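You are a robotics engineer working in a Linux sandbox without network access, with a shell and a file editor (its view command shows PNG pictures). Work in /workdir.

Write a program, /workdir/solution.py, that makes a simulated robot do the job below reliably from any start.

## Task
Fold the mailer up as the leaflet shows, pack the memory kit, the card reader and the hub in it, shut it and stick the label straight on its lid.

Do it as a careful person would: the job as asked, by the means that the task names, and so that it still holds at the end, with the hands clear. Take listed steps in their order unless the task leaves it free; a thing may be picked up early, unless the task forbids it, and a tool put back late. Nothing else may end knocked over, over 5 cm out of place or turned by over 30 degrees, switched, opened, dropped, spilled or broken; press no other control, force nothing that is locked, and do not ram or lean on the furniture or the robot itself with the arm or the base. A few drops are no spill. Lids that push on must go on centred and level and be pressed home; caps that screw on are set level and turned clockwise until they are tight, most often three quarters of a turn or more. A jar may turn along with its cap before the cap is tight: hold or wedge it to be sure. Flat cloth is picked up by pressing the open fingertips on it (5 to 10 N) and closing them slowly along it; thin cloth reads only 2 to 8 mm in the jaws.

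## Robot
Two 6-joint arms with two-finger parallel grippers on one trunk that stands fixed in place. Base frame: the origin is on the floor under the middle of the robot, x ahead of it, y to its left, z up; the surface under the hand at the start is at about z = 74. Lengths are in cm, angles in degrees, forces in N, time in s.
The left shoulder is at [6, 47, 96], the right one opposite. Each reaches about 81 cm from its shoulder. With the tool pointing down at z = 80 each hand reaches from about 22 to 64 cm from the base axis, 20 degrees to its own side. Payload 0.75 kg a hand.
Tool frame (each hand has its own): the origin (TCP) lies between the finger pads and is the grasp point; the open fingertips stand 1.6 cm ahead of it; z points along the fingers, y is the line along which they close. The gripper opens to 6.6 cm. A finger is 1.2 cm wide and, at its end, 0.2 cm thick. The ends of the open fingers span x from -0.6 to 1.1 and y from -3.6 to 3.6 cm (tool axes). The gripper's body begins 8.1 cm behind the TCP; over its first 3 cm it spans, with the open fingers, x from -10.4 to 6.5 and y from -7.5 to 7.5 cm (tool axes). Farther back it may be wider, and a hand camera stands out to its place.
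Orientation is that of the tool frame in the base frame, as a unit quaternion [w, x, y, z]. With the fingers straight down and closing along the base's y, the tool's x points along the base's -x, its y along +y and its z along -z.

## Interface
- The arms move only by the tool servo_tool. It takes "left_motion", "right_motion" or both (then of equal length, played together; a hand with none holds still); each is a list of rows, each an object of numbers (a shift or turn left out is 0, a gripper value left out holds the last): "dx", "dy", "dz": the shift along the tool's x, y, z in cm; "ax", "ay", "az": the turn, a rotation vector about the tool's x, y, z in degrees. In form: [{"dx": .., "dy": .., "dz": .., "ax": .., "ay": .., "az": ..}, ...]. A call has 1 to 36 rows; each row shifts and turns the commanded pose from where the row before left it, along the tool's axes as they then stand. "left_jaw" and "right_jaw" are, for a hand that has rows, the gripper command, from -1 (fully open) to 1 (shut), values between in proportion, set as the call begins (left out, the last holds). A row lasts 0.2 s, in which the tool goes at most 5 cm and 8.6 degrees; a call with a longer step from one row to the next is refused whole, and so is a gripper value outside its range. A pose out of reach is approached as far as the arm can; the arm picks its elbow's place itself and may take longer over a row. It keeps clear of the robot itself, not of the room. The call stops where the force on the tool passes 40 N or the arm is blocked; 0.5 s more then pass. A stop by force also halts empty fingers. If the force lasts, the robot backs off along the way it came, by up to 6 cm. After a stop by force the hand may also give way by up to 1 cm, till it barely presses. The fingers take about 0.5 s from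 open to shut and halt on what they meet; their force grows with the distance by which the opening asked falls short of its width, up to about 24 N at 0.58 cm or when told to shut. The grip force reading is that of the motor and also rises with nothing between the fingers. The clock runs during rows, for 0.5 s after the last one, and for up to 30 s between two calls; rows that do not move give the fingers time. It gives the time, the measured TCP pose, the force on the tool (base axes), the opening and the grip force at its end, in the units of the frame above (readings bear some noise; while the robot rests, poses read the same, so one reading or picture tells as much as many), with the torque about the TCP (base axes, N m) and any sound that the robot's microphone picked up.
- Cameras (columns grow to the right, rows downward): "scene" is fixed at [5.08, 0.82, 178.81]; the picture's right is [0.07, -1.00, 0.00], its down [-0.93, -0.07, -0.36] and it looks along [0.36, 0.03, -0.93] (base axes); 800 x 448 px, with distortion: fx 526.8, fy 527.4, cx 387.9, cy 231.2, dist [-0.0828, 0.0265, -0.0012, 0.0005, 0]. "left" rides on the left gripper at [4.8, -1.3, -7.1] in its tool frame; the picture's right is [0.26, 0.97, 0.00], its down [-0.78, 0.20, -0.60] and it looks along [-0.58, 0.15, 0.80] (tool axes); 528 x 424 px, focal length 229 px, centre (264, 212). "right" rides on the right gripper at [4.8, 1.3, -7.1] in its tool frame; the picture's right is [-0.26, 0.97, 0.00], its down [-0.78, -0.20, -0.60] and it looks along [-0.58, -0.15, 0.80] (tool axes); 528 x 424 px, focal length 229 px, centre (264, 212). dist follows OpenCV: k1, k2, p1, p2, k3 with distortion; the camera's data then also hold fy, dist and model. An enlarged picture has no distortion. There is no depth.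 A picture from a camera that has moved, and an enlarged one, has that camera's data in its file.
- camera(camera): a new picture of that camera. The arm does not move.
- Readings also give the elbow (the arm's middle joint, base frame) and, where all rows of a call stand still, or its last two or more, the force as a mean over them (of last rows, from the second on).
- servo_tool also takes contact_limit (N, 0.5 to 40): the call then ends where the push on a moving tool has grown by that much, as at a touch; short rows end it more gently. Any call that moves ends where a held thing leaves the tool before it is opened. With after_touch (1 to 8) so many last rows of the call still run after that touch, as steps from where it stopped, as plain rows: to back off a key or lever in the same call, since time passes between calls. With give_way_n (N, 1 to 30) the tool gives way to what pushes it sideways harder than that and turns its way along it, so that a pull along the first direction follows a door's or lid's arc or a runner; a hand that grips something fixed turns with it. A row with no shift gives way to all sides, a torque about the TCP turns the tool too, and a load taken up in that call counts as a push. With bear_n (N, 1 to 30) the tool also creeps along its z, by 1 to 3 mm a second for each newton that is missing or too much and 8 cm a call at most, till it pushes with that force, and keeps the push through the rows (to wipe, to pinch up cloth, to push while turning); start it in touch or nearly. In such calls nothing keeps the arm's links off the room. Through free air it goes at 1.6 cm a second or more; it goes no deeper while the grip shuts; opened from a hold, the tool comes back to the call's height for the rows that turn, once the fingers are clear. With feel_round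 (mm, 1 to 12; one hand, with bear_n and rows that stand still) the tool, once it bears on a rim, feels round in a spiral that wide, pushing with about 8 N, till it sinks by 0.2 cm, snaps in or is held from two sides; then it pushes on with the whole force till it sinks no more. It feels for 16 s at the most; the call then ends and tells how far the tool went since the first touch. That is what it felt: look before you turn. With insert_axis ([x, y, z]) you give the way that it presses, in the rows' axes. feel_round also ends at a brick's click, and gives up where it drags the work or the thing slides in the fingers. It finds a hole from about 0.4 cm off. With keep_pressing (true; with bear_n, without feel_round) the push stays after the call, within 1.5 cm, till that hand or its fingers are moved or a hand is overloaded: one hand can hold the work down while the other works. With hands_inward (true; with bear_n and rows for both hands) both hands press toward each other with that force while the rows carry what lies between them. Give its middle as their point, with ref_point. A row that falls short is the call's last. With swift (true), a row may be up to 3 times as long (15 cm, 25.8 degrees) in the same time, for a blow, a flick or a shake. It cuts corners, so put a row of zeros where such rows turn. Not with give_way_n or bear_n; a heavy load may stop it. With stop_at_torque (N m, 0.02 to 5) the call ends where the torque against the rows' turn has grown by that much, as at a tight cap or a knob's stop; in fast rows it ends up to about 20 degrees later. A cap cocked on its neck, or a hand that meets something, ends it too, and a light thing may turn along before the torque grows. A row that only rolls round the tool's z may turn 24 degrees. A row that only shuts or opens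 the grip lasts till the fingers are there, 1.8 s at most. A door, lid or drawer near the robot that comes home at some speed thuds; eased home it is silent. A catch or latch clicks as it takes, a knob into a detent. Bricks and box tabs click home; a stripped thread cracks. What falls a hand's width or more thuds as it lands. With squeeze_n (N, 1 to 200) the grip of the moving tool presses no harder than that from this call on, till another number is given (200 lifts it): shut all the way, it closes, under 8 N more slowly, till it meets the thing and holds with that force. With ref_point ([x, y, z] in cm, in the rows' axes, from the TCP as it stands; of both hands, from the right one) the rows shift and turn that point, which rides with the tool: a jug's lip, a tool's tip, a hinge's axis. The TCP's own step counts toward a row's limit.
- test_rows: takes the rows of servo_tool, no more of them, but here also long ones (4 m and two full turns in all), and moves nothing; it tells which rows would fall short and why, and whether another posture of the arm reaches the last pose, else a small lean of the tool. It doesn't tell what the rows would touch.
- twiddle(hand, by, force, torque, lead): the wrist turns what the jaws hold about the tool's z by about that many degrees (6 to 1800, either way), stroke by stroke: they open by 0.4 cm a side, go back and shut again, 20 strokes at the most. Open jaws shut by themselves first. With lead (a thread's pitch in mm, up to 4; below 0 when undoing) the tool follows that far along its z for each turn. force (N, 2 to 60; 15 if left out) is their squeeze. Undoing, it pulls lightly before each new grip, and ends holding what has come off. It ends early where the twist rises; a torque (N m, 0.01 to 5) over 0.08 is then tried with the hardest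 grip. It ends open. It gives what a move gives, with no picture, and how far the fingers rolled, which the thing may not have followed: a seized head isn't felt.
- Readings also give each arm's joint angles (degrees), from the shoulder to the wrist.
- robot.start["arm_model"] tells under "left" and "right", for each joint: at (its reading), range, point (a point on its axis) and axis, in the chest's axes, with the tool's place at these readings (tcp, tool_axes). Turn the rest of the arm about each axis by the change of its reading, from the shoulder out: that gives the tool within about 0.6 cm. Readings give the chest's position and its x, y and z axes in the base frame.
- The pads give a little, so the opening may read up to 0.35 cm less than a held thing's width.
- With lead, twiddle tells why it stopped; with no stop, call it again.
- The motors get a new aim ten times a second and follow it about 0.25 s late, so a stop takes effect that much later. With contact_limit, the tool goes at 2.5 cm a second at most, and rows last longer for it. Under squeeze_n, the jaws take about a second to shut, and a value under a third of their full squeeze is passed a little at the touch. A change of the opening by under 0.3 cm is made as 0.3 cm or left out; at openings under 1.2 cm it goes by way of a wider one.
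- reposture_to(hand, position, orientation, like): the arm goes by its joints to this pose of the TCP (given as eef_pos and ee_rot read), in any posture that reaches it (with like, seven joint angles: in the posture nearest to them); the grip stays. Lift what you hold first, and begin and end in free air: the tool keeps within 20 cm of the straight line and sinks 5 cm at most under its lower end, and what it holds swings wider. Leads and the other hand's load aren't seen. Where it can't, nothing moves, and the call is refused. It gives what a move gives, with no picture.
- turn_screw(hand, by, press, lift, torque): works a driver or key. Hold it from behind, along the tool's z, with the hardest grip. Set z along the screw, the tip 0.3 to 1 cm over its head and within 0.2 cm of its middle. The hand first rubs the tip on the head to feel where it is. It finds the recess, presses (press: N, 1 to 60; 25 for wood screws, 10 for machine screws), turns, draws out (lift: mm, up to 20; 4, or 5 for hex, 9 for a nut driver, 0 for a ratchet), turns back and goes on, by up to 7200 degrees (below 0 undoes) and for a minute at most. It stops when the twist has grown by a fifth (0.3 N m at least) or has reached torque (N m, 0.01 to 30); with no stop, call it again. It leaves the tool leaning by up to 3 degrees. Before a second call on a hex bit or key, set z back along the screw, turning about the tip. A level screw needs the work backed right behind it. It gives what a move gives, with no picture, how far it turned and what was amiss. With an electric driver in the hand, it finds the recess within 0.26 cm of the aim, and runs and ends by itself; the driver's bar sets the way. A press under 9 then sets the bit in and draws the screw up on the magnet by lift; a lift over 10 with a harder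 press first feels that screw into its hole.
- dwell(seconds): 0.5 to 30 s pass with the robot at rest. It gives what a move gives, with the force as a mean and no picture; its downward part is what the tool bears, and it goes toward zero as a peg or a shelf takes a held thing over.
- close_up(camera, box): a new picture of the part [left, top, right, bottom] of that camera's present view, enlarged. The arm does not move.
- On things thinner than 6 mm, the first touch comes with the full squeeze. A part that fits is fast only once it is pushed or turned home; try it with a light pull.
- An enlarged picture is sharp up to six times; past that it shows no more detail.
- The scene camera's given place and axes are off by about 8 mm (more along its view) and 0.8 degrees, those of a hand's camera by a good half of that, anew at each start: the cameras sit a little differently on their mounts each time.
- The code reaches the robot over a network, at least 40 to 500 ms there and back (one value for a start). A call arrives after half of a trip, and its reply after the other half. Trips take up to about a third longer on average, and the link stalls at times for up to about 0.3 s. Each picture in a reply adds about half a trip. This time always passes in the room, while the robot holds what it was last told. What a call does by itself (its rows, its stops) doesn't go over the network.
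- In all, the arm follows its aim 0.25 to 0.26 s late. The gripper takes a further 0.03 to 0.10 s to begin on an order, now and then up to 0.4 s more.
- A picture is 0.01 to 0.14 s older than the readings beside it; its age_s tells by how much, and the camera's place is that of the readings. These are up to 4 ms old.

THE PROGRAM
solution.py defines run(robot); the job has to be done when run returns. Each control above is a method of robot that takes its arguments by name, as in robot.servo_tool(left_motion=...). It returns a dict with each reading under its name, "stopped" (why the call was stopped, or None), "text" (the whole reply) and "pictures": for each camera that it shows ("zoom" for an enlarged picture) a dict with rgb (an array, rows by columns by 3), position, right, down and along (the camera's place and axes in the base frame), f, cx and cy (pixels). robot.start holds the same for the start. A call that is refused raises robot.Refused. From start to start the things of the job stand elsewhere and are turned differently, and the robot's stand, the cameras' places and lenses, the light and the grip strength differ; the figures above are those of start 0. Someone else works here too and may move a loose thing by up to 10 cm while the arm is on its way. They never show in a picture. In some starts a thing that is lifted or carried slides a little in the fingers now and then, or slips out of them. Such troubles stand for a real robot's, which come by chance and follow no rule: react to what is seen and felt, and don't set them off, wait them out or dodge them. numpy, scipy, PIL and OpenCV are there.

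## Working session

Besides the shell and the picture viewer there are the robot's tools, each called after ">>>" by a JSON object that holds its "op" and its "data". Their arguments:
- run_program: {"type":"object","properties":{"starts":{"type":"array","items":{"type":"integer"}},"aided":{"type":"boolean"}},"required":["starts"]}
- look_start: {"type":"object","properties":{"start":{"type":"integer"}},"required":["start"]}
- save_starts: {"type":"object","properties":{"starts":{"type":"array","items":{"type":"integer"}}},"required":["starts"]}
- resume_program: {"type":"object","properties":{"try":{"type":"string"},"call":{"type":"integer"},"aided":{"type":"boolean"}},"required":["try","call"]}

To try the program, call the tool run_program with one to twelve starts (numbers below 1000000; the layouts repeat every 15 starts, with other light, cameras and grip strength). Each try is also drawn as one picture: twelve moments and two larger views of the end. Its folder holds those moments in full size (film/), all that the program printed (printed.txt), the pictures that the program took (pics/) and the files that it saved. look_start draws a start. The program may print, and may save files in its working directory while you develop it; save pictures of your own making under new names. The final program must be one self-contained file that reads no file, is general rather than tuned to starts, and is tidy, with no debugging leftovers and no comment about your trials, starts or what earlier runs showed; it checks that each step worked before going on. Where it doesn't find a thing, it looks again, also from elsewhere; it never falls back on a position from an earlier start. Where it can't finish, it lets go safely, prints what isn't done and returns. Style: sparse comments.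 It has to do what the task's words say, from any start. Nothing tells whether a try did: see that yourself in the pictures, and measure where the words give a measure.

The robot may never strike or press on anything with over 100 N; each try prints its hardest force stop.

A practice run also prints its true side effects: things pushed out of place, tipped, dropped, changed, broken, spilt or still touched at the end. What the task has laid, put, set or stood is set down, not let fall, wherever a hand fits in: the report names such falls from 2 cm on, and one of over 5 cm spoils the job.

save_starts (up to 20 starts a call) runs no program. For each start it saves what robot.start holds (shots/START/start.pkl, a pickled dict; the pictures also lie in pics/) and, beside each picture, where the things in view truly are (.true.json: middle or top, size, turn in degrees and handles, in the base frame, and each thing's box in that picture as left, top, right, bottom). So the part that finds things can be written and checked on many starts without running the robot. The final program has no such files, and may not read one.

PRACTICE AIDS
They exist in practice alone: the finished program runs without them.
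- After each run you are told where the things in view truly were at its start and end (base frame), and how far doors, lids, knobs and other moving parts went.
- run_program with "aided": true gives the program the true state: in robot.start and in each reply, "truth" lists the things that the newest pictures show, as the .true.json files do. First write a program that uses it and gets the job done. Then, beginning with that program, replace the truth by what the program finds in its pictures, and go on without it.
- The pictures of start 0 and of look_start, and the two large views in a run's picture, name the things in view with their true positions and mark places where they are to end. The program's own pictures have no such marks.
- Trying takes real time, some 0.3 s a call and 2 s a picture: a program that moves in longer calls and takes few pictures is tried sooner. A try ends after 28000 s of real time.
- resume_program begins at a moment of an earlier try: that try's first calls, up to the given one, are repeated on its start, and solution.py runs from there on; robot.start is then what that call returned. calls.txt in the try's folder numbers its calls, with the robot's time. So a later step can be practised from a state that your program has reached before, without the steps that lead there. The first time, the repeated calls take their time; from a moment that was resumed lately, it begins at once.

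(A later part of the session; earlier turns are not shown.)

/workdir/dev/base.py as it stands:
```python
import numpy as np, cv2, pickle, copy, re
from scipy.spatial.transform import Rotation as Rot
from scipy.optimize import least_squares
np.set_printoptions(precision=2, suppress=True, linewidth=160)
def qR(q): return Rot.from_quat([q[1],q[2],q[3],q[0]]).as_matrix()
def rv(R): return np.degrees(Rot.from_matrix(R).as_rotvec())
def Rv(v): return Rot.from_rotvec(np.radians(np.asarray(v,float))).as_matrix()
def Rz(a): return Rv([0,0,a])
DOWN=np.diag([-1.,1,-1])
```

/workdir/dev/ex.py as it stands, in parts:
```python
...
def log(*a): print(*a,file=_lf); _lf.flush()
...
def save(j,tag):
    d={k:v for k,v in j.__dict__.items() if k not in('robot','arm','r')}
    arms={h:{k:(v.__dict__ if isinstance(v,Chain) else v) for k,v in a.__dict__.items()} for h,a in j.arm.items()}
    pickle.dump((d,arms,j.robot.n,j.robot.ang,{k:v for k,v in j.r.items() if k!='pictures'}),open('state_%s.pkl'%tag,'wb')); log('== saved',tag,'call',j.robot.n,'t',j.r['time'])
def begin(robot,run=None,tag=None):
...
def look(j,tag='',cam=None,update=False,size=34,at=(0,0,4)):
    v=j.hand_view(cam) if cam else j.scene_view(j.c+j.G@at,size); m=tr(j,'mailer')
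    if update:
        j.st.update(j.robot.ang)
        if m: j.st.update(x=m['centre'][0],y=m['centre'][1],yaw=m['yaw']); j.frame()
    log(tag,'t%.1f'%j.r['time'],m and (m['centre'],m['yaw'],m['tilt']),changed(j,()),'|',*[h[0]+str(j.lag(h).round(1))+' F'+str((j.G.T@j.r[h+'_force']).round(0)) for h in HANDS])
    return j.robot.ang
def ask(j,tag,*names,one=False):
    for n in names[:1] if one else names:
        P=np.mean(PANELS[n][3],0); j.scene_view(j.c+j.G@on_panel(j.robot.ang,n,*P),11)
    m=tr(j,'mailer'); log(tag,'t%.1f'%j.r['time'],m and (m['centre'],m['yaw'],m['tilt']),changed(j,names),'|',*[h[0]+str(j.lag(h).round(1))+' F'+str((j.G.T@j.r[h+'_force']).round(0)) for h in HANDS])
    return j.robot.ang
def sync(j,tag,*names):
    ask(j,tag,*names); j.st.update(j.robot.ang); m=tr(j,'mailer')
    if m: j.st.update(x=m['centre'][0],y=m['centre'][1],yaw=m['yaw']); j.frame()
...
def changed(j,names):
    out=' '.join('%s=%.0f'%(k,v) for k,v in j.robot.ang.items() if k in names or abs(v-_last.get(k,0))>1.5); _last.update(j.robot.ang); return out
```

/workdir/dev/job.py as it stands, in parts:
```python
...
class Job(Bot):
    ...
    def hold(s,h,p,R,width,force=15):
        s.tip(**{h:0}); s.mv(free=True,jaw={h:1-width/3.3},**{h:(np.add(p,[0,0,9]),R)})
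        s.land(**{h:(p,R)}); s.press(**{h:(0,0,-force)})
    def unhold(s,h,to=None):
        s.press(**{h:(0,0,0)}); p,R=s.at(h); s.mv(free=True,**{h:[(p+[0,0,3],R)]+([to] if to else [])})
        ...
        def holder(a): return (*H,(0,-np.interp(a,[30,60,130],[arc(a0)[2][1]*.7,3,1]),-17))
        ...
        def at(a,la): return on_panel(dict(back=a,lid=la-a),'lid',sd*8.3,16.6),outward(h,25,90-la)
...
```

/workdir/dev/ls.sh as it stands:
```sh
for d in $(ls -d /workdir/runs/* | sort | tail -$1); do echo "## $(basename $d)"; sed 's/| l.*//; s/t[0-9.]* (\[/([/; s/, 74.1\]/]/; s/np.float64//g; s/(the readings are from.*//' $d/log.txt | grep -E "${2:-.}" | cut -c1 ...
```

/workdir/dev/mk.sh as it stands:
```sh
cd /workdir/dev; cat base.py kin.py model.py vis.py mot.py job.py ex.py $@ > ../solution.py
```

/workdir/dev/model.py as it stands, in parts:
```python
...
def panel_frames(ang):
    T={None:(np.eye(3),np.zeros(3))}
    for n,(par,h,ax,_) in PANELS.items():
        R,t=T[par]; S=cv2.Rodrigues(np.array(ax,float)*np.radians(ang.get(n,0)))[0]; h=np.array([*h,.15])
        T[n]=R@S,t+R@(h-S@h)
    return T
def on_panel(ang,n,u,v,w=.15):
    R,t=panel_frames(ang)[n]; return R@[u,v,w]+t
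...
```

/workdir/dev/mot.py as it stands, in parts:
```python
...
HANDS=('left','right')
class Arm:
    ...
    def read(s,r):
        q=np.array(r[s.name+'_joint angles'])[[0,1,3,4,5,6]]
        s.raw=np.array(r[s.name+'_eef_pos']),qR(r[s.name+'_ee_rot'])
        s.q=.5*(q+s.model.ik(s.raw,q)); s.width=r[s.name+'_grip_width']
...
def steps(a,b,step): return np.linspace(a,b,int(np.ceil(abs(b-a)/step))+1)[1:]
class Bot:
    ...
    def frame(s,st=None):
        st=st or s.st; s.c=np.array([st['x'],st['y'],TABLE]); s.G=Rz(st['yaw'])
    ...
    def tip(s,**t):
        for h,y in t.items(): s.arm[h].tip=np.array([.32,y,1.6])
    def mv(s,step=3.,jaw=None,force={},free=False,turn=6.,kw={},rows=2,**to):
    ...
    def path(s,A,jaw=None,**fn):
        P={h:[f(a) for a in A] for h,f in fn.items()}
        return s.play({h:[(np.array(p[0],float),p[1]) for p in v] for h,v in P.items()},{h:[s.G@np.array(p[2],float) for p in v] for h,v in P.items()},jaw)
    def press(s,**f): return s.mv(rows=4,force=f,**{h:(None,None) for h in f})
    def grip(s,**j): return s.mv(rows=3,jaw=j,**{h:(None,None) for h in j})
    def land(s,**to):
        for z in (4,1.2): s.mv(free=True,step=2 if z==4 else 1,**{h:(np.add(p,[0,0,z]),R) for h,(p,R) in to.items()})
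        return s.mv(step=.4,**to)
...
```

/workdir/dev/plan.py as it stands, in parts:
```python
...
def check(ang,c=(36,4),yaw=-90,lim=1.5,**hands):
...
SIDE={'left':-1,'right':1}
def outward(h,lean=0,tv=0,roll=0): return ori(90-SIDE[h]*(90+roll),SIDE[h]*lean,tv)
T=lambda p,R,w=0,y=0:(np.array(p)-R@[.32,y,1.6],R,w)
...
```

>>> {"op": "run_program", "data": {"starts": [0,1,2,4,5,6], "aided": true}}

```text
start 0: the program ran to its end; ended at 104 s after 80 calls; force stops 0; side effects: none; picture: runs/055_start0/film.png
truly, at the start (base frame, cm): mailer middle [33.1, 8.8, 74.1], turned -71.0 degrees; memory kit middle [41.6, 40.1, 75.2], turned 67.0 degrees; mailer inside top [33.4, 8.9, 74.3], turned -71.0 degrees; card reader middle [48.6, 37.1, 75.2], turned 67.0 degrees; hub middle [55.6, 34.1, 75.2], turned 67.0 degrees; label middle [46.4, -39.5, 81.5], turned -59.0 degrees; mailer right wall top middle [38.2, -6.5, 74.1], turned to 0.0 degrees (shut 90.0, open 0.0); mailer right outer wall middle [37.1, -3.1, 74.1], turned to -0.0 degrees (shut 90.0, open 0.0); mailer right inner wall middle [39.4, -9.9, 74.1], turned to 0.0 degrees (shut 90.0, open 0.0); mailer right front ear middle [28.6, -4.7, 74.1], turned to -0.0 degrees (shut 90.0, open 0.0); mailer right back ear middle [44.8, 0.8, 74.1], turned to 0.0 degrees (shut 90.0, open 0.0); order tray middle [48.6, 37.1, 74.4], turned 67.0 degrees; mailer front wall middle [24.9, 6.1, 74.1], turned to 0.0 degrees (shut 90.0, open 0.0); mailer left lid wing middle [45.9, 24.3, 74.1], turned to 0.0 degrees (shut 90.0, open 0.0); mailer back wall middle [41.3, 11.6, 74.1], turned to -0.0 degrees (shut 90.0, open 0.0); mailer left back ear middle [37.5, 22.3, 74.1], turned to 0.0 degrees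 (shut 90.0, open 0.0)
truly, at the end (base frame, cm): mailer middle [37.8, 6.4, 74.2], turned -88.0 degrees; memory kit middle [41.6, 40.1, 75.2], turned 67.0 degrees; mailer inside top [38.2, 6.4, 74.3], turned -88.0 degrees; card reader middle [48.6, 37.1, 75.2], turned 67.0 degrees; hub middle [55.6, 34.1, 75.2], turned 67.0 degrees; label middle [46.4, -39.5, 81.5], turned -59.0 degrees; mailer left front ear middle [31.3, 17.5, 77.2], turned to -8.7 degrees (shut 90.0, open 0.0); mailer left wall top middle [37.1, 22.6, 74.2], turned to 0.2 degrees (shut 90.0, open 0.0); mailer left outer wall middle [37.3, 19.0, 74.2], turned to 0.1 degrees (shut 90.0, open 0.0); mailer right front ear middle [32.2, -5.2, 77.2], turned to -8.7 degrees (shut 90.0, open 0.0); mailer left inner wall middle [37.0, 26.1, 74.2], turned to -0.0 degrees (shut 90.0, open 0.0); mailer right wall top middle [38.4, -9.8, 74.2], turned to 0.1 degrees (shut 90.0, open 0.0); mailer right outer wall middle [38.2, -6.2, 74.2], turned to 0.0 degrees (shut 90.0, open 0.0); mailer right inner wall middle [38.5, -13.3, 74.2], turned to 0.0 degrees (shut 90.0, open 0.0); mailer left back ear middle [45.8, 18.1, 74.2], turned to 0.1 degrees (shut 90.0, open 0.0); mailer right back ear middle [46.7, -4.6, 74.2], turned to 0.0 degrees (shut 90.0, open 0.0)
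truly, parts that move: mailer right wall top turns from 90 (shut) to 0 (open) degrees: 0 at the start, 0 to 0.1 on the way, 0.1 at the end; mailer right outer wall turns from 90 (shut) to 0 (open) degrees: -0 at the start, -0 to -0 on the way, 0 at the end; mailer right inner wall turns from 90 (shut) to 0 (open) degrees: 0 at the start, 0 to 0 on the way, 0 at the end; mailer right front ear turns from 90 (shut) to 0 (open) degrees: -0 at the start, -21.1 to -0 on the way, -8.7 at the end; mailer right back ear turns from 90 (shut) to 0 (open) degrees: 0 at the start, 0 to 0 on the way, 0 at the end; mailer front wall turns from 90 (shut) to 0 (open) degrees: 0 at the start, 0 to 144.1 on the way, 85.4 at the end; mailer left lid wing turns from 90 (shut) to 0 (open) degrees: 0 at the start, 0 to 0 on the way, 0 at the end; mailer back wall turns from 90 (shut) to 0 (open) degrees: -0 at the start, -0 to -0 on the way, -0 at the end

start 1: the program ran to its end; ended at 118 s after 79 calls; force stops 0; side effects: none; picture: runs/055_start1/film.png
truly, at the start (base frame, cm): mailer middle [36.8, 7.6, 74.1], turned -113.0 degrees; memory kit middle [42.0, 39.2, 75.2], turned 92.0 degrees; mailer inside top [37.2, 7.4, 74.3], turned -113.0 degrees; card reader middle [49.6, 39.4, 75.2], turned 92.0 degrees; hub middle [57.2, 39.7, 75.2], turned 92.0 degrees; label middle [43.1, -29.7, 81.5], turned -119.0 degrees; mailer right front ear middle [24.5, 0.4, 74.1], turned to -0.0 degrees (shut 90.0, open 0.0); mailer right outer wall middle [31.9, -4.0, 74.1], turned to -0.0 degrees (shut 90.0, open 0.0); mailer right wall top middle [30.5, -7.3, 74.1], turned to 0.0 degrees (shut 90.0, open 0.0); mailer front wall middle [28.8, 10.9, 74.1], turned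 to 0.0 degrees (shut 90.0, open 0.0); mailer right inner wall middle [29.1, -10.6, 74.1], turned to 0.0 degrees (shut 90.0, open 0.0); mailer right back ear middle [40.2, -6.2, 74.1], turned to 0.0 degrees (shut 90.0, open 0.0); mailer back wall middle [44.8, 4.2, 74.1], turned to -0.0 degrees (shut 90.0, open 0.0); mailer left front ear middle [33.4, 21.4, 74.1], turned to -0.0 degrees (shut 90.0, open 0.0); order tray middle [49.6, 39.4, 74.4], turned 92.0 degrees; mailer right lid wing middle [48.5, -8.8, 74.1], turned to 0.0 degrees (shut 90.0, open 0.0)
truly, at the end (base frame, cm): mailer middle [39.2, 6.6, 74.2], turned -96.0 degrees; memory kit middle [42.0, 39.3, 75.2], turned 91.0 degrees; mailer inside top [39.6, 6.5, 74.3], turned -96.0 degrees; card reader middle [49.6, 39.5, 75.2], turned 91.0 degrees; hub middle [57.2, 39.7, 75.2], turned 91.0 degrees; label middle [43.1, -29.7, 81.5], turned -119.0 degrees; mailer left front ear middle [34.4, 18.5, 77.2], turned to -7.4 degrees (shut 90.0, open 0.0); mailer left wall top middle [40.8, 22.7, 74.2], turned to 0.1 degrees (shut 90.0, open 0.0); mailer right front ear middle [32.0, -4.1, 77.2], turned to -7.4 degrees (shut 90.0, open 0.0); mailer left outer wall middle [40.5, 19.1, 74.2], turned to 0.1 degrees (shut 90.0, open 0.0); mailer left inner wall middle [41.2, 26.2, 74.2], turned to 0.0 degrees (shut 90.0, open 0.0); mailer right wall top middle [37.5, -9.5, 74.2], turned to 0.2 degrees (shut 90.0, open 0.0); mailer right outer wall middle [37.9, -6.0, 74.2], turned to 0.0 degrees (shut 90.0, open 0.0); mailer right inner wall middle [37.2, -13.0, 74.2], turned to 0.0 degrees (shut 90.0, open 0.0); mailer left back ear middle [48.8, 17.0, 74.2], turned to 0.1 degrees (shut 90.0, open 0.0); mailer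 right back ear middle [46.5, -5.6, 74.2], turned to 0.0 degrees (shut 90.0, open 0.0)
truly, parts that move: mailer right front ear turns from 90 (shut) to 0 (open) degrees: -0 at the start, -18.7 to -0 on the way, -7.4 at the end; mailer right outer wall turns from 90 (shut) to 0 (open) degrees: -0 at the start, -0 to -0 on the way, 0 at the end; mailer right wall top turns from 90 (shut) to 0 (open) degrees: 0 at the start, 0 to 0.2 on the way, 0.2 at the end; mailer front wall turns from 90 (shut) to 0 (open) degrees: 0 at the start, 0 to 143.3 on the way, 84.8 at the end; mailer right inner wall turns from 90 (shut) to 0 (open) degrees: 0 at the start, 0 to 0 on the way, 0 at the end; mailer right back ear turns from 90 (shut) to 0 (open) degrees: 0 at the start, 0 to 0 on the way, 0 at the end; mailer back wall turns from 90 (shut) to 0 (open) degrees: -0 at the start, -0 to -0 on the way, -0 at the end; mailer left front ear turns from 90 (shut) to 0 (open) degrees: -0 at the start, -18.7 to -0 on the way, -7.4 at the end

start 2: the program ran to its end; ended at 112 s after 78 calls; force stops 0; side effects: none; picture: runs/055_start2/film.png
truly, at the start (base frame, cm): mailer middle [32.4, 0.1, 74.1], turned -95.0 degrees; memory kit middle [29.2, 39.7, 75.2], turned 102.0 degrees; mailer inside top [32.8, 0.1, 74.3], turned -95.0 degrees; card reader middle [36.6, 41.2, 75.2], turned 102.0 degrees; hub middle [44.1, 42.7, 75.2], turned 102.0 degrees; label middle [35.8, -39.3, 81.5], turned -52.0 degrees; order tray middle [36.6, 41.2, 74.4], turned 102.0 degrees; mailer front wall middle [23.8, 0.8, 74.1], turned to 0.0 degrees (shut 90.0, open 0.0); mailer left inner wall middle [34.0, 19.8, 74.1], turned to 0.0 degrees (shut 90.0, open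 0.0); mailer right front ear middle [23.0, -10.5, 74.1], turned to -0.0 degrees (shut 90.0, open 0.0); mailer left front ear middle [24.8, 12.1, 74.1], turned to -0.0 degrees (shut 90.0, open 0.0); mailer back wall middle [41.1, -0.6, 74.1], turned to -0.0 degrees (shut 90.0, open 0.0); mailer right outer wall middle [31.4, -12.4, 74.1], turned to -0.0 degrees (shut 90.0, open 0.0); mailer left outer wall middle [33.4, 12.7, 74.1], turned to -0.0 degrees (shut 90.0, open 0.0); mailer left wall top middle [33.7, 16.3, 74.1], turned to 0.0 degrees (shut 90.0, open 0.0); mailer right wall top middle [31.1, -16.0, 74.1], turned to 0.0 degrees (shut 90.0, open 0.0)
truly, at the end (base frame, cm): mailer middle [38.0, 5.4, 74.2], turned -90.0 degrees; memory kit middle [29.2, 39.7, 75.2], turned 102.0 degrees; mailer inside top [38.4, 5.4, 74.3], turned -90.0 degrees; card reader middle [36.6, 41.2, 75.2], turned 102.0 degrees; hub middle [44.1, 42.7, 75.2], turned 102.0 degrees; label middle [35.8, -39.3, 81.5], turned -52.0 degrees; mailer left front ear middle [31.4, 16.3, 77.3], turned to -37.8 degrees (shut 90.0, open 0.0); mailer left wall top middle [38.1, 21.6, 74.2], turned to 0.2 degrees (shut 90.0, open 0.0); mailer left outer wall middle [38.1, 18.0, 74.2], turned to 0.0 degrees (shut 90.0, open 0.0); mailer left inner wall middle [38.1, 25.1, 74.2], turned to -0.0 degrees (shut 90.0, open 0.0); mailer right front ear middle [31.3, -5.4, 77.3], turned to -37.8 degrees (shut 90.0, open 0.0); mailer right wall top middle [37.9, -10.8, 74.2], turned to 0.3 degrees (shut 90.0, open 0.0); mailer right outer wall middle [37.9, -7.2, 74.2], turned to 0.0 degrees (shut 90.0, open 0.0); mailer right inner wall middle [37.9, -14.3, 74.2], turned to 0.0 degrees (shut 90.0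, open 0.0); mailer left back ear middle [46.6, 16.8, 74.2], turned to 0.1 degrees (shut 90.0, open 0.0); mailer right back ear middle [46.5, -6.0, 74.2], turned to 0.0 degrees (shut 90.0, open 0.0)
truly, parts that move: mailer front wall turns from 90 (shut) to 0 (open) degrees: 0 at the start, 0 to 160.5 on the way, 93.1 at the end; mailer left inner wall turns from 90 (shut) to 0 (open) degrees: 0 at the start, 0 to 0 on the way, -0 at the end; mailer right front ear turns from 90 (shut) to 0 (open) degrees: -0 at the start, -72.2 to -0 on the way, -37.8 at the end; mailer left front ear turns from 90 (shut) to 0 (open) degrees: -0 at the start, -72.2 to -0 on the way, -37.8 at the end; mailer back wall turns from 90 (shut) to 0 (open) degrees: -0 at the start, -0 to -0 on the way, -0 at the end; mailer right outer wall turns from 90 (shut) to 0 (open) degrees: -0 at the start, -0 to 0.1 on the way, 0 at the end; mailer left outer wall turns from 90 (shut) to 0 (open) degrees: -0 at the start, -0 to -0 on the way, 0 at the end; mailer left wall top turns from 90 (shut) to 0 (open) degrees: 0 at the start, 0 to 0.2 on the way, 0.2 at the end

start 4: the program ran to its end; ended at 106 s after 81 calls; force stops 0; side effects: none; picture: runs/055_start4/film.png
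truly, at the start (base frame, cm): mailer middle [37.6, 14.1, 74.1], turned -63.0 degrees; memory kit middle [42.9, 51.1, 75.2], turned -125.0 degrees; mailer inside top [38.0, 14.3, 74.3], turned -63.0 degrees; card reader middle [36.7, 55.5, 75.2], turned -125.0 degrees; hub middle [30.5, 59.9, 75.2], turned -125.0 degrees; label middle [43.4, -23.0, 81.5], turned -122.0 degrees; mailer right front ear middle [35.3, 0.1, 74.1], turned to -0.0 degrees (shut 90.0, open 0.0); mailer front wall middle [30.0, 10.1, 74.1], turned to 0.0 degrees (shut 90.0, open 0.0); mailer right outer wall middle [43.4, 2.9, 74.1], turned to -0.0 degrees (shut 90.0, open 0.0); mailer right wall top middle [45.1, -0.3, 74.1], turned to 0.0 degrees (shut 90.0, open 0.0); mailer left front ear middle [24.8, 20.3, 74.1], turned to -0.0 degrees (shut 90.0, open 0.0); mailer right inner wall middle [46.7, -3.4, 74.1], turned to 0.0 degrees (shut 90.0, open 0.0); order tray middle [36.7, 55.5, 74.4], turned -125.0 degrees; mailer right back ear middle [50.4, 7.9, 74.1], turned to 0.0 degrees (shut 90.0, open 0.0); mailer back wall middle [45.3, 18.1, 74.1], turned to -0.0 degrees (shut 90.0, open 0.0); mailer left outer wall middle [31.8, 25.3, 74.1], turned to -0.0 degrees (shut 90.0, open 0.0)
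truly, at the end (base frame, cm): mailer middle [39.0, 6.7, 74.2], turned -88.0 degrees; memory kit middle [42.9, 51.1, 75.2], turned -125.0 degrees; mailer inside top [39.4, 6.7, 74.3], turned -88.0 degrees; card reader middle [36.7, 55.5, 75.2], turned -125.0 degrees; hub middle [30.5, 59.9, 75.2], turned -125.0 degrees; label middle [43.4, -23.0, 81.5], turned -122.0 degrees; mailer left front ear middle [32.7, 17.9, 77.2], turned to -10.9 degrees (shut 90.0, open 0.0); mailer left wall top middle [38.6, 22.9, 74.2], turned to 0.4 degrees (shut 90.0, open 0.0); mailer left outer wall middle [38.7, 19.3, 74.2], turned to 0.1 degrees (shut 90.0, open 0.0); mailer left inner wall middle [38.5, 26.4, 74.2], turned to 0.0 degrees (shut 90.0, open 0.0); mailer right front ear middle [33.3, -4.8, 77.2], turned to -10.9 degrees (shut 90.0, open 0.0); mailer right wall top middle [39.5, -9.5, 74.2], turned to 0.2 degrees (shut 90.0, open 0.0); mailer right outer wall middle [39.4, -5.9, 74.2], turned to 0.0 degrees (shut 90.0, open 0.0); mailer right inner wall middle [39.6, -13.0, 74.2], turned to -0.0 degrees (shut 90.0, open 0.0); mailer left back ear middle [47.2, 18.3, 74.2], turned to 0.1 degrees (shut 90.0, open 0.0); mailer right back ear middle [47.9, -4.4, 74.2], turned to 0.1 degrees (shut 90.0, open 0.0)
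truly, parts that move: mailer right front ear turns from 90 (shut) to 0 (open) degrees: -0 at the start, -24.5 to -0 on the way, -10.9 at the end; mailer front wall turns from 90 (shut) to 0 (open) degrees: 0 at the start, 0 to 145.4 on the way, 86.3 at the end; mailer right outer wall turns from 90 (shut) to 0 (open) degrees: -0 at the start, -0 to -0 on the way, 0 at the end; mailer right wall top turns from 90 (shut) to 0 (open) degrees: 0 at the start, 0 to 0.2 on the way, 0.2 at the end; mailer left front ear turns from 90 (shut) to 0 (open) degrees: -0 at the start, -24.5 to -0 on the way, -10.9 at the end; mailer right inner wall turns from 90 (shut) to 0 (open) degrees: 0 at the start, 0 to 0 on the way, -0 at the end; mailer right back ear turns from 90 (shut) to 0 (open) degrees: 0 at the start, 0 to 0.1 on the way, 0.1 at the end; mailer back wall turns from 90 (shut) to 0 (open) degrees: -0 at the start, -0 to -0 on the way, -0 at the end

start 5: the program ran to its end; ended at 146 s after 92 calls; force stops 0; side effects: none; picture: runs/055_start5/film.png
truly, at the start (base frame, cm): mailer middle [34.3, 8.9, 74.1], turned -129.0 degrees; memory kit middle [45.7, 40.3, 75.2], turned 146.0 degrees; mailer inside top [34.6, 8.6, 74.3], turned -129.0 degrees; card reader middle [50.0, 46.5, 75.2], turned 146.0 degrees; hub middle [54.2, 52.8, 75.2], turned 146.0 degrees; label middle [45.6, -25.7, 81.5], turned -100.0 degrees; mailer right outer wall middle [26.4, -0.9, 74.1], turned to -0.0 degrees (shut 90.0, open 0.0); mailer right wall top middle [24.2, -3.7, 74.1], turned to 0.0 degrees (shut 90.0, open 0.0); mailer right back ear middle [33.8, -5.3, 74.1], turned to 0.0 degrees (shut 90.0, open 0.0); mailer right front ear middle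 [20.5, 5.3, 74.1], turned to -0.0 degrees (shut 90.0, open 0.0); mailer right inner wall middle [22.0, -6.5, 74.1], turned to 0.0 degrees (shut 90.0, open 0.0); mailer back wall middle [41.0, 3.5, 74.1], turned to -0.0 degrees (shut 90.0, open 0.0); mailer front wall middle [27.5, 14.3, 74.1], turned to 0.0 degrees (shut 90.0, open 0.0); mailer right lid wing middle [41.0, -10.1, 74.1], turned to 0.0 degrees (shut 90.0, open 0.0); mailer lid middle [47.7, -1.8, 74.1], turned to -0.0 degrees (shut 90.0, open 0.0); mailer left outer wall middle [42.1, 18.7, 74.1], turned to -0.0 degrees (shut 90.0, open 0.0)
truly, at the end (base frame, cm): mailer middle [32.5, 8.1, 74.2], turned -123.0 degrees; memory kit middle [45.7, 40.3, 75.2], turned 146.0 degrees; mailer inside top [32.9, 7.9, 74.3], turned -123.0 degrees; card reader middle [50.0, 46.5, 75.2], turned 146.0 degrees; hub middle [54.2, 52.8, 75.2], turned 146.0 degrees; label middle [45.6, -25.7, 81.5], turned -100.0 degrees; mailer left wall top middle [41.3, 21.7, 74.2], turned to -0.0 degrees (shut 90.0, open 0.0); mailer left outer wall middle [39.3, 18.7, 74.2], turned to 0.1 degrees (shut 90.0, open 0.0); mailer left inner wall middle [43.2, 24.7, 74.2], turned to -0.0 degrees (shut 90.0, open 0.0); mailer right outer wall middle [25.8, -2.5, 74.2], turned to 0.2 degrees (shut 90.0, open 0.0); mailer right wall top middle [23.8, -5.5, 74.2], turned to -0.0 degrees (shut 90.0, open 0.0); mailer right inner wall middle [21.9, -8.5, 74.2], turned to -0.0 degrees (shut 90.0, open 0.0); mailer right back ear middle [33.6, -6.1, 74.2], turned to 0.1 degrees (shut 90.0, open 0.0); mailer left back ear middle [45.8, 13.1, 74.2], turned to 0.1 degrees (shut 90.0, open 0.0); mailer left front ear middle [31.5, 22.3, 74.2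], turned to -0.0 degrees (shut 90.0, open 0.0); mailer right front ear middle [19.2, 3.1, 74.2], turned to 0.2 degrees (shut 90.0, open 0.0)
truly, parts that move: mailer right outer wall turns from 90 (shut) to 0 (open) degrees: -0 at the start, -0 to 0.2 on the way, 0.2 at the end; mailer right wall top turns from 90 (shut) to 0 (open) degrees: 0 at the start, 0 to 0 on the way, -0 at the end; mailer right back ear turns from 90 (shut) to 0 (open) degrees: 0 at the start, 0 to 0.1 on the way, 0.1 at the end; mailer right front ear turns from 90 (shut) to 0 (open) degrees: -0 at the start, -0 to 0.2 on the way, 0.2 at the end; mailer right inner wall turns from 90 (shut) to 0 (open) degrees: 0 at the start, 0 to 0 on the way, -0 at the end; mailer back wall turns from 90 (shut) to 0 (open) degrees: -0 at the start, -0 to 5.7 on the way, -0 at the end; mailer front wall turns from 90 (shut) to 0 (open) degrees: 0 at the start, -0.1 to 4.6 on the way, 0.1 at the end; mailer right lid wing turns from 90 (shut) to 0 (open) degrees: 0 at the start, 0 to 0.1 on the way, 0.1 at the end

start 6: the program ran to its end; ended at 115 s after 89 calls; force stops 0; side effects: none; picture: runs/055_start6/film.png
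truly, at the start (base frame, cm): mailer middle [32.5, 14.2, 74.1], turned -88.0 degrees; memory kit middle [53.7, 45.1, 75.2], turned -117.0 degrees; mailer inside top [32.9, 14.2, 74.3], turned -88.0 degrees; card reader middle [47.0, 48.5, 75.2], turned -117.0 degrees; hub middle [40.2, 52.0, 75.2], turned -117.0 degrees; label middle [34.1, -28.1, 81.5], turned -103.0 degrees; mailer right front ear middle [24.5, 2.5, 74.1], turned to -0.0 degrees (shut 90.0, open 0.0); mailer right outer wall middle [33.0, 1.6, 74.1], turned to -0.0 degrees (shut 90.0, open 0.0); mailer right wall top middle [33.2, -2.0, 74.1], turned to 0.0 degrees (shut 90.0, open 0.0); mailer right inner wall middle [33.3, -5.5, 74.1], turned to 0.0 degrees (shut 90.0, open 0.0); mailer front wall middle [23.9, 13.8, 74.1], turned to 0.0 degrees (shut 90.0, open 0.0); mailer right back ear middle [41.5, 3.2, 74.1], turned to 0.0 degrees (shut 90.0, open 0.0); mailer back wall middle [41.2, 14.5, 74.1], turned to -0.0 degrees (shut 90.0, open 0.0); mailer left inner wall middle [31.7, 33.9, 74.1], turned to 0.0 degrees (shut 90.0, open 0.0); order tray middle [47.0, 48.5, 74.4], turned -117.0 degrees; mailer right lid wing middle [50.1, 4.3, 74.1], turned to 0.0 degrees (shut 90.0, open 0.0)
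truly, at the end (base frame, cm): mailer middle [38.7, 6.0, 74.2], turned -95.0 degrees; memory kit middle [53.7, 45.1, 75.2], turned -117.0 degrees; mailer inside top [39.1, 6.0, 74.3], turned -95.0 degrees; card reader middle [47.0, 48.5, 75.2], turned -117.0 degrees; hub middle [40.2, 52.0, 75.2], turned -117.0 degrees; label middle [34.1, -28.1, 81.5], turned -103.0 degrees; mailer left front ear middle [33.8, 17.9, 77.2], turned to -5.7 degrees (shut 90.0, open 0.0); mailer left wall top middle [40.2, 22.1, 74.2], turned to 0.3 degrees (shut 90.0, open 0.0); mailer right front ear middle [31.7, -4.7, 77.2], turned to -5.7 degrees (shut 90.0, open 0.0); mailer left outer wall middle [39.9, 18.6, 74.2], turned to 0.1 degrees (shut 90.0, open 0.0); mailer right wall top middle [37.1, -10.1, 74.2], turned to 0.1 degrees (shut 90.0, open 0.0); mailer right outer wall middle [37.5, -6.5, 74.2], turned to 0.0 degrees (shut 90.0, open 0.0); mailer left inner wall middle [40.5, 25.7, 74.2], turned to 0.0 degrees (shut 90.0, open 0.0); mailer right inner wall middle [36.8, -13.6, 74.2], turned to 0.0 degrees (shut 90.0, open 0.0); mailer left back ear middle [48.2, 16.6, 74.2], turned to 0.1 degrees (shut 90.0, open 0.0); mailer right back ear middle [46.1, -6.1, 74.2], turned to 0.0 degrees (shut 90.0, open 0.0)
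truly, parts that move: mailer right front ear turns from 90 (shut) to 0 (open) degrees: -0 at the start, -17.2 to -0 on the way, -5.7 at the end; mailer right outer wall turns from 90 (shut) to 0 (open) degrees: -0 at the start, -0 to -0 on the way, 0 at the end; mailer right wall top turns from 90 (shut) to 0 (open) degrees: 0 at the start, 0 to 0.1 on the way, 0.1 at the end; mailer right inner wall turns from 90 (shut) to 0 (open) degrees: 0 at the start, 0 to 0 on the way, 0 at the end; mailer front wall turns from 90 (shut) to 0 (open) degrees: 0 at the start, 0 to 142.8 on the way, 84.3 at the end; mailer right back ear turns from 90 (shut) to 0 (open) degrees: 0 at the start, 0 to 0 on the way, 0 at the end; mailer back wall turns from 90 (shut) to 0 (open) degrees: -0 at the start, -0 to 0.4 on the way, -0 at the end; mailer left inner wall turns from 90 (shut) to 0 (open) degrees: 0 at the start, 0 to 0 on the way, 0 at the end
```

```bash
cd /workdir; sh dev/ls.sh 6 'drag|find|feel|lifted|over|rest|!!|SHORT|saved front'
```

```text
## 055_start0
find {'x': (37.4), 'y': (6.0), 'yaw': (-85.7)} 471 596
drag ([37.2, 6.3, 74.2], -85.0, 0)  
  feel left -0.03 [-0.53 -0.02  0.17]
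lifted ([37.4, 6.4], -86.0, 0) front=22 
rest ([37.4, 6.4], -86.0, 0) front=5 
  feel left 0.02 [-0.25 -0.18  0.22]
lifted ([37.5, 6.5], -87.0, 0) front=134 
over ([37.7, 6.5], -87.0, 0) earFL=-21 earFR=-21 front=144 
rest ([37.8, 6.4], -88.0, 0) earFL=-9 front=85 
== saved front call 80 t 104.3
## 055_start1
find {'x': (38.8), 'y': (6.6), 'yaw': (-93.5)} 464 595
drag ([38.6, 6.6, 74.2], -94.0, 0)  
  feel left -0.14 [-0.32 -0.15  0.36]
lifted ([38.9, 6.7], -95.0, 0) front=20 
rest ([38.9, 6.7], -95.0, 0) front=6 
  feel left -0.02 [-0.07 -0.12  0.18]
lifted ([38.9, 6.7], -95.0, 0) front=135 
over ([39.2, 6.7], -96.0, 0) earFL=-19 front=143 earFR=-19 
rest ([39.4, 6.6], -96.0, 0) earFL=-7 front=85 earFR=-7 
== saved front call 79 t 118.1
## 055_start2
find {'x': (37.9), 'y': (5.5), 'yaw': (-89.5)} 464 600
drag ([37.8, 5.6], -89.0, 0)  
  feel left -0.20 [-0.15 -0.02  0.3 ]
lifted ([37.8, 5.7, 74.2], -90.0, 0) front=21 
rest ([37.8, 5.7], -90.0, 0) front=6 
  feel left -0.01 [-0.22 -0.05  0.19]
lifted ([37.9, 5.7], -90.0, 0) front=135 
over ([38.1, 5.5], -90.0, 0) earFR=-72 earFL=-72 front=160 
rest ([38.1, 5.5], -90.0, 0) earFL=-38 front=93 
== saved front call 78 t 111.6
## 055_start4
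find {'x': (38.5), 'y': (6.8), 'yaw': (-86.6)} 449 601
drag ([38.6, 6.8, 74.2], -87.0, 0)  
  feel left -0.03 [-0.1  -0.1   0.17]
lifted ([38.7, 6.9, 74.2], -87.0, 0) front=20 
rest ([38.7, 6.9], -87.0, 0) front=4 
  feel left -0.01 [-0.05 -0.05  0.19]
lifted ([38.8, 6.9], -87.0, 0) front=135 
over ([39.0, 6.8], -88.0, 0) earFL=-24 front=145 earFR=-24 
rest ([39.1, 6.8], -88.0, 0) earFL=-11 front=86 
== saved front call 81 t 106.4
## 055_start5
  !! 32 48.9 ["right hand out of reach, approached as far as the arm can: row 1 (row 1: the arm would meet the robot's body; short by 0.3 cm and 0.0 degrees)"]
find {'x': (36.8), 'y': (6.4), 'yaw': (-89.7)} 32 589
drag ([32.4, 8.1, 74.2], -122.0, 0)  
  feel left -0.04 [-0.08 -0.02  0.16]
lifted ([32.4, 8.2, 74.2], -122.0, 0) front=-0 
rest ([32.4, 8.2, 74.2], -122.0, 0) front=-0 
  feel left -0.23 [-0.07 -0.2   0.27]
lifted ([32.5, 8.1, 74.7], -122.0, 5) front=4 back=5 
rest ([32.5, 8.2, 74.2], -122.0, 0) front=0 back=-0 
  feel left -0.01 [-0.11 -0.31  0.19]
lifted ([32.6, 8.1, 74.7], -122.0, 5) front=4 back=5 
rest ([32.5, 8.2, 74.2], -122.0, 0) front=0 back=-0 
  feel left -0.00 [-0.08  0.02  0.2 ]
lifted ([32.6, 8.1, 74.7], -122.0, 6) front=5 back=6 
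rest ([32.6, 8.1, 74.2], -122.0, 0) front=0 back=-0 
== saved front call 92 t 146.0
## 055_start6
find {'x': (38.0), 'y': (6.5), 'yaw': (-92.1)} 446 601
drag ([38.0, 6.1, 74.2], -93.0, 0)  
  feel left -0.04 [-0.24 -0.22  0.16]
lifted ([38.2, 6.4, 74.2], -93.0, 0) front=20 
rest ([38.2, 6.4], -93.0, 0) front=4 
  feel left -0.01 [-0.16 -0.23  0.19]
lifted ([38.3, 6.5], -94.0, 0) front=22 
rest ([38.3, 6.5], -94.0, 0) front=8 
  feel left -0.00 [-0.09 -0.15  0.2 ]
lifted ([38.3, 6.4], -94.0, 0) earFL=-3 front=136 earFR=-3 
over ([38.7, 6.2], -95.0, 0) earFL=-17 front=143 earFR=-17 
rest ([38.8, 6.1], -95.0, 0) earFL=-6 front=84 earFR=-6 
== saved front call 89 t 115.0
```

```bash
cd /workdir
cat > /tmp/p.py <<'E'
exec(open('/workdir/dev/plan.py').read())
box=dict(front=89,back=89,outerL=90,outerR=90,topL=94,topR=94,innerL=86,innerR=86,earFL=90,earFR=90,earBL=90,earBR=90)
c=(38.7,5.7)
for h,o in(('right','left'),('left','right')):
  sd=SIDE[h]; n='wing'+'LR'[sd>0]
  for w,L,yaw,lean in((0,-34,0,55),(14,-10,0,55),(50,-12,0,55),(90,-28,10,45),(130,-50,20,35),(172,-65,20,25)):
    g={**box,'lid':L,n:w}; 
    if h=='left': g['wingR']=90
    p=on_panel(g,n,sd*13,17.2,-.3); R=Rz(-sd*yaw)@outward(h,lean)
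    print(h,w,L,p,check(g,c,**{h:T(p,R),o:T((sd*3,-.5,.3),outward(o,15,-6),1.5)}))
print('flap')
for f,L,tv,w in((0,-45,0,5),(45,-45,0,1),(110,-50,-60,1)):
    g={**box,'lid':L,'flap':f,'wingL':90,'wingR':90}; p=on_panel(g,'flap',0,22.7,.3)
    print(f,L,p,check(g,c,right=T(p,outward('right',0,tv),w,w/2),left=T((-9,0,7.1),outward('left',60),6.6)))
print('close')
for f,L,tv in((56,-40,0),(56,0,10),(80,10,25),(108,25,25),(108,45,12),(108,62,0)):
    g={**box,'lid':L,'flap':f,'wingL':90,'wingR':90}; A=on_panel(g,'lid',0,22.25-(2 if L<5 else 6),0); B=on_panel(g,'flap',0,26.8,0)
    print(f,L,A,B,check(g,c,right=T(A,outward('right',0,tv),6.6,-3.3),left=T((-9,0,7.1),outward('left',60),6.6)))
print(outward('right'),outward('left'))
E
python3 /tmp/p.py
```

```text
right 0 -34 [13.    8.95 10.72]  r: q[  28.   39.   89.   73.   49. -112.] f+/wingR -0.1 f-/wingR -0.1 l: q[ 52.  45.  82.   7.  38. -44.] f+/floor 0.0 f-/floor -0.1 rail/lid 1.3 hands 8.9
right 14 -10 [12.96  5.81 11.98]  r: q[  30.   33.   97.   76.   47. -115.] f+/wingR -0.1 f-/wingR 0.0 l: q[ 52.  45.  82.   7.  38. -44.] f+/floor 0.0 f-/floor -0.1 rail/lid -0.0 hands 6.3
right 50 -12 [11.61  3.38 12.57]  r: q[  33.   31.  100.   78.   44. -115.] f+/wingR -0.1 f-/wingR -0.1 l: q[ 52.  45.  82.   7.  38. -44.] f+/floor 0.0 f-/floor -0.1 rail/lid 0.1 hands 3.5
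right 90 -28 [ 8.59  3.86 13.63]  r: q[ 41.  29.  94.  56.  32. -82.] f+/wingR -0.1 f-/wingR -0.1 l: q[ 52.  45.  82.   7.  38. -44.] f+/floor 0.0 f-/floor -0.1 rail/lid 1.0 hands 1.8
right 130 -50 [ 5.36  7.14 13.08]  r: q[ 45.  37.  75.  23.  38. -39.] f+/wingR -0.1 f-/wingR -0.1 l: q[ 52.  45.  82.   7.  38. -44.] f+/floor 0.0 f-/floor -0.1 hands 1.8
right 172 -65 [3.39 9.94 9.8 ]  r: q[ 46.  53.  48.  12.  57. -29.] f+/wingR 0.3 f-/wingR 0.2 l: q[ 52.  45.  82.   7.  38. -44.] f+/floor 0.0 f-/floor -0.1 hands 1.1
left 0 -34 [-13.     8.95  10.72]  l: q[  15.   33.  101.   71.   57. -123.] f+/wingL -0.1 f-/wingL -0.1 r: q[ 59.  65.  40.   3.  59. -33.] f+/floor -0.1 f-/floor 0.0 rail/lid 1.3 hands 8.9
left 14 -10 [-12.96   5.81  11.98]  l: q[  16.   27.  108.   73.   56. -125.] f+/wingL 0.0 f-/wingL -0.1 r: q[ 59.  65.  40.   3.  59. -33.] f+/floor -0.1 f-/floor 0.0 rail/lid -0.0 hands 6.3
left 50 -12 [-11.61   3.38  12.57]  l: q[  19.   24.  113.   75.   53. -126.] f+/wingL -0.1 f-/wingL -0.1 r: q[ 59.  65.  40.   3.  59. -33.] f+/floor -0.1 f-/floor 0.0 rail/lid 0.1 hands 3.5
left 90 -28 [-8.59  3.86 13.63]  l: q[  28.   19.  111.   65.   38. -101.] f+/wingL -0.1 f-/wingL -0.1 r: q[ 59.  65.  40.   3.  59. -33.] f+/floor -0.1 f-/floor 0.0 rail/lid 1.0 hands 1.8
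left 130 -50 [-5.36  7.14 13.08]  l: q[ 35.  25.  97.  37.  34. -62.] f+/wingL -0.1 f-/wingL -0.1 r: q[ 59.  65.  40.   3.  59. -33.] f+/floor -0.1 f-/floor 0.0 hands 1.8
left 172 -65 [-3.39  9.94  9.8 ]  l: q[ 37.  36.  80.  19.  44. -45.] f+/wingL 0.2 f-/wingL 0.3 r: q[ 59.  65.  40.   3.  59. -33.] f+/floor -0.1 f-/floor 0.0 hands 1.1
flap
0 -45 [ 0.   13.21 14.24]  r: q[ 48.  68.   6.  -0. 104. -35.] SHORT 12.2 f+/lid 0.3 f+/flap 0.0 l: q[  23.   32.  119.   94.   53. -146.] f+/outerL 0.1 f+/topL 0.1 f-/outerL 0.1 f-/topL 0.1 hands 13.1
45 -45 [ 0.   12.85 14.27]  r: q[ 49.  68.   7.  -0. 104. -36.] SHORT 10.7 f+/flap 0.0 l: q[  23.   32.  119.   94.   53. -146.] f+/outerL 0.1 f+/topL 0.1 f-/outerL 0.1 f-/topL 0.1 hands 11.1
110 -50 [ 0.   13.13 13.24]  r: q[ 63.  68.   4. -50.  91. -47.] SHORT 11.6 f+/lid 0.1 f+/flap 0.0 l: q[  23.   32.  119.   94.   53. -146.] f+/outerL 0.1 f+/topL 0.1 f-/outerL 0.1 f-/topL 0.1 hands 3.1
close
56 -40 [ 0.   11.13 12.84] [ 0.   11.3  18.88]  r: q[ 53.  58.  24.  -0.  94. -36.] SHORT 7.4 f-/lid -0.1 f-/flap -0.1 l: q[  23.   32.  119.   94.   53. -146.] f+/outerL 0.1 f+/topL 0.1 f-/outerL 0.1 f-/topL 0.1 hands 6.6
56 0 [ 0.    5.82 14.99] [ 0.    2.06 19.72]  r: q[ 54.  58.  24.   7. 102. -35.] SHORT 6.9 f-/lid 0.0 l: q[  23.   32.  119.   94.   53. -146.] f+/outerL 0.1 f+/topL 0.1 f+/wingL 0.2 f-/outerL 0.1 f-/topL 0.1 hands 7.5
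80 10 [ 0.    4.99 10.96] [ 0.   -0.65 17.09]  r: q[ 50.  58.  26.  17. 106. -36.] SHORT 8.9 f+/flap -0.1 f-/lid 0.0 l: q[  23.   32.  119.   94.   53. -146.] f+/outerL 0.1 f+/topL 0.1 f+/wingL 0.2 f-/outerL 0.1 f-/topL 0.1 hands 5.9
108 25 [ 0.    3.88 10.67] [ 0.   -2.18 13.16]  r: q[ 51.  58.  28.  17. 104. -37.] SHORT 8.4 f+/flap 0.2 f-/lid -0.0 l: q[  23.   32.  119.   94.   53. -146.] f+/outerL 0.1 f+/topL 0.1 f+/wingL 0.2 f-/outerL 0.1 f-/topL 0.1 hands 5.4
108 45 [0.   2.59 9.86] [ 0.   -3.96 10.13]  r: q[ 55.  68.   4.  10. 109. -32.] SHORT 6.4 f-/lid -0.0 l: q[  23.   32.  119.   94.   53. -146.] f+/outerL 0.1 f+/topL 0.1 f+/wingL 0.2 f-/outerL 0.1 f-/topL 0.1 f-/wingL 0.2 hands 4.6
108 62 [0.   1.76 8.86] [ 0.   -4.57  7.2 ]  r: q[ 60.  68.   9.  -0.  99. -31.] SHORT 4.2 f-/lid -0.0 l: q[  23.   32.  119.   94.   53. -146.] f+/lid 0.2 f+/outerL 0.1 f+/topL 0.1 f+/wingL 0.3 f-/outerL 0.1 f-/topL 0.1 f-/wingL 0.2 hands 4.2
[[ 1. -0.  0.]
 [-0. -1.  0.]
 [ 0.  0. -1.]] [[-1.  0.  0.]
 [ 0.  1.  0.]
 [ 0.  0. -1.]]
```

```bash
cd /workdir; cat >> dev/job.py <<'E'
    def park(s): s.mv(free=True,jaw=dict(left=-1,right=-1),**{k:((SIDE[k]*17,-2,15),outward(k,20)) for k in HANDS})
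    def seat(s,h,force=18):
        sd=SIDE[h]; R=outward(h,55); s.tip(**{h:0}); p=np.array([sd*8.5,0,7.1])
        s.mv(free=True,jaw={h:-.5},**{h:(p+[0,0,4],R)}); s.land(**{h:(p,R)}); s.press(**{h:(0,0,-force)})
    def move_box(s,goal,h='left'):
        sd=SIDE[h]; R=outward(h,5); p=np.array([sd*3,-5.45,5.]); s.tip(**{h:0})
        s.mv(free=True,jaw={h:0},**{h:(p+[0,-1,9],R)}); s.land(**{h:(p,R)}); s.grip(**{h:1}); log('wall',s.arm[h].width)
        s.st.update(goal); s.frame(); s.mv(step=1,**{h:(p,R)}); s.grip(**{h:0}); s.mv(free=True,**{h:(p+[0,0,8],R)})
    def fold_wing(s,h,o):
        sd=SIDE[h]; n='wing'+'LR'[sd>0]; L0=s.st['lid']; s.tip(**{h:0})
        def arc(w,off=0,load=1):
            R,t=panel_frames({**s.st,n:max(w,0),'lid':np.interp(w,[-10,14,50,90,130,175,190],[L0,-10,-14,-30,-52,-68,-76])})[n]
            W=[50,90,130,175]; return R@[sd*13,17.2,-.2-off]+t,Rz(-sd*np.interp(w,W,[0,5,15,20]))@outward(h,np.interp(w,W,[55,50,42,32])),R[:,2]*load*np.interp(w,[-10,14,40],[0,4.5,4])
        p,R,_=arc(-10,2.2); s.mv(free=True,jaw={h:1},**{h:[((sd*20,0,14),R),(p+[sd*6,0,1],R),(p,R)]})
        s.hold(o,(sd*2.5,-.5,.3),outward(o,18,-6),1.5,20); s.mv(step=.5,**{h:arc(-10)[:2]})
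        for a0,a1 in((-10,14),(14,50),(50,90),(90,130),(130,175)): s.path(steps(a0,a1,4),**{h:arc}); ask(s,'wing %d'%a1,n,'lid',one=True)
        s.path(steps(175,80,8),**{h:lambda w:arc(w,.5,0)}); s.mv(free=True,**{h:(s.at(h)[0]+[sd*7,-2,2],None)})
        s.unhold(o); s.mv(free=True,**{o:(s.at(o)[0]+[0,-2,7],None)}); s.park(); sync(s,'rest',n,'lid')
E
cat > dev/e20.py <<'E'
def run(robot):
    j=s=begin(robot,'054','box'); changed(j,())
    j.move_box(dict(x=32.5,y=4,yaw=-90)); j.park(); look(s,'moved','left',update=True); save(j,'near')
    j.fold_wing('right','left'); save(j,'wR')
    if j.st['wingR']<60: return
    j.fold_wing('left','right'); save(j,'wL')
E
sh dev/mk.sh e20.py
```

```text
(no output)
```

>>> {"op": "resume_program", "data": {"try": "runs/054_start3", "call": 469, "aided": true}}

```text
start 3: the program ran to its end; ended at 779 s after 60 calls; force stops 0; side effects: none; picture: runs/056_start3/film.png
truly, at the start (base frame, cm): mailer middle [35.4, 11.3, 74.1], turned -87.0 degrees; memory kit middle [45.4, 42.0, 75.2], turned 82.0 degrees; mailer inside top [35.8, 11.3, 74.3], turned -87.0 degrees; card reader middle [52.9, 40.9, 75.2], turned 82.0 degrees; hub middle [60.5, 39.9, 75.2], turned 82.0 degrees; label middle [32.9, -32.3, 81.5], turned -95.0 degrees; mailer right outer wall middle [35.9, -1.3, 74.1], turned to -0.0 degrees (shut 90.0, open 0.0); mailer right wall top middle [36.1, -4.8, 74.1], turned to 0.0 degrees (shut 90.0, open 0.0); mailer right inner wall middle [36.2, -8.4, 74.1], turned to 0.0 degrees (shut 90.0, open 0.0); mailer right front ear middle [27.4, -0.4, 74.1], turned to -0.0 degrees (shut 90.0, open 0.0); mailer right back ear middle [44.4, 0.3, 74.1], turned to 0.0 degrees (shut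 90.0, open 0.0); mailer left inner wall middle [34.5, 31.0, 74.1], turned to 0.0 degrees (shut 90.0, open 0.0); mailer left wall top middle [34.6, 27.5, 74.1], turned to 0.0 degrees (shut 90.0, open 0.0); order tray middle [52.9, 40.9, 74.4], turned 82.0 degrees; mailer left back ear middle [43.3, 23.1, 74.1], turned to 0.0 degrees (shut 90.0, open 0.0); mailer front wall middle [26.7, 10.9, 74.1], turned to 0.0 degrees (shut 90.0, open 0.0)
truly, at the end (base frame, cm): mailer middle [32.7, 3.7, 74.1], turned -90.0 degrees; memory kit middle [45.4, 42.0, 75.2], turned 82.0 degrees; mailer inside top [33.1, 3.7, 74.3], turned -90.0 degrees; hub middle [60.5, 39.9, 75.2], turned 82.0 degrees; label middle [32.9, -32.3, 81.5], turned -95.0 degrees; mailer left wall top middle [32.8, 12.7, 80.6], turned to 93.7 degrees (shut 90.0, open 0.0); mailer right wall top middle [32.7, -5.3, 80.6], turned to 93.8 degrees (shut 90.0, open 0.0); mailer left lid wing middle [39.9, 11.6, 86.2], turned to 95.2 degrees (shut 90.0, open 0.0); mailer right lid wing middle [39.7, -4.4, 86.2], turned to 94.1 degrees (shut 90.0, open 0.0); mailer left outer wall middle [32.8, 13.1, 77.4], turned to 89.6 degrees (shut 90.0, open 0.0); mailer left front ear middle [29.8, 12.7, 77.3], turned to 89.5 degrees (shut 90.0, open 0.0); mailer right outer wall middle [32.7, -5.6, 77.4], turned to 89.6 degrees (shut 90.0, open 0.0); mailer left inner wall middle [32.8, 12.4, 77.4], turned to 85.6 degrees (shut 90.0, open 0.0); mailer right front ear middle [29.6, -5.3, 77.3], turned to 89.5 degrees (shut 90.0, open 0.0); mailer right inner wall middle [32.7, -4.9, 77.4], turned to 85.5 degrees (shut 90.0, open 0.0); mailer left back ear middle [35.9, 12.7, 77.3], turned to 89.5 degrees (shut 90.0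, open 0.0)
truly, parts that move: mailer right outer wall turns from 90 (shut) to 0 (open) degrees: -0 at the start, -0 to 90.3 on the way, 89.6 at the end; mailer right wall top turns from 90 (shut) to 0 (open) degrees: 0 at the start, 0 to 95 on the way, 93.8 at the end; mailer right inner wall turns from 90 (shut) to 0 (open) degrees: 0 at the start, 0 to 103.2 on the way, 85.5 at the end; mailer right front ear turns from 90 (shut) to 0 (open) degrees: -0 at the start, -0 to 89.9 on the way, 89.5 at the end; mailer right back ear turns from 90 (shut) to 0 (open) degrees: 0 at the start, 0 to 89.9 on the way, 89.5 at the end; mailer left inner wall turns from 90 (shut) to 0 (open) degrees: 0 at the start, 0 to 85.6 on the way, 85.6 at the end; mailer left wall top turns from 90 (shut) to 0 (open) degrees: 0 at the start, 0 to 93.8 on the way, 93.7 at the end; mailer left back ear turns from 90 (shut) to 0 (open) degrees: 0 at the start, 0 to 89.5 on the way, 89.5 at the end
```

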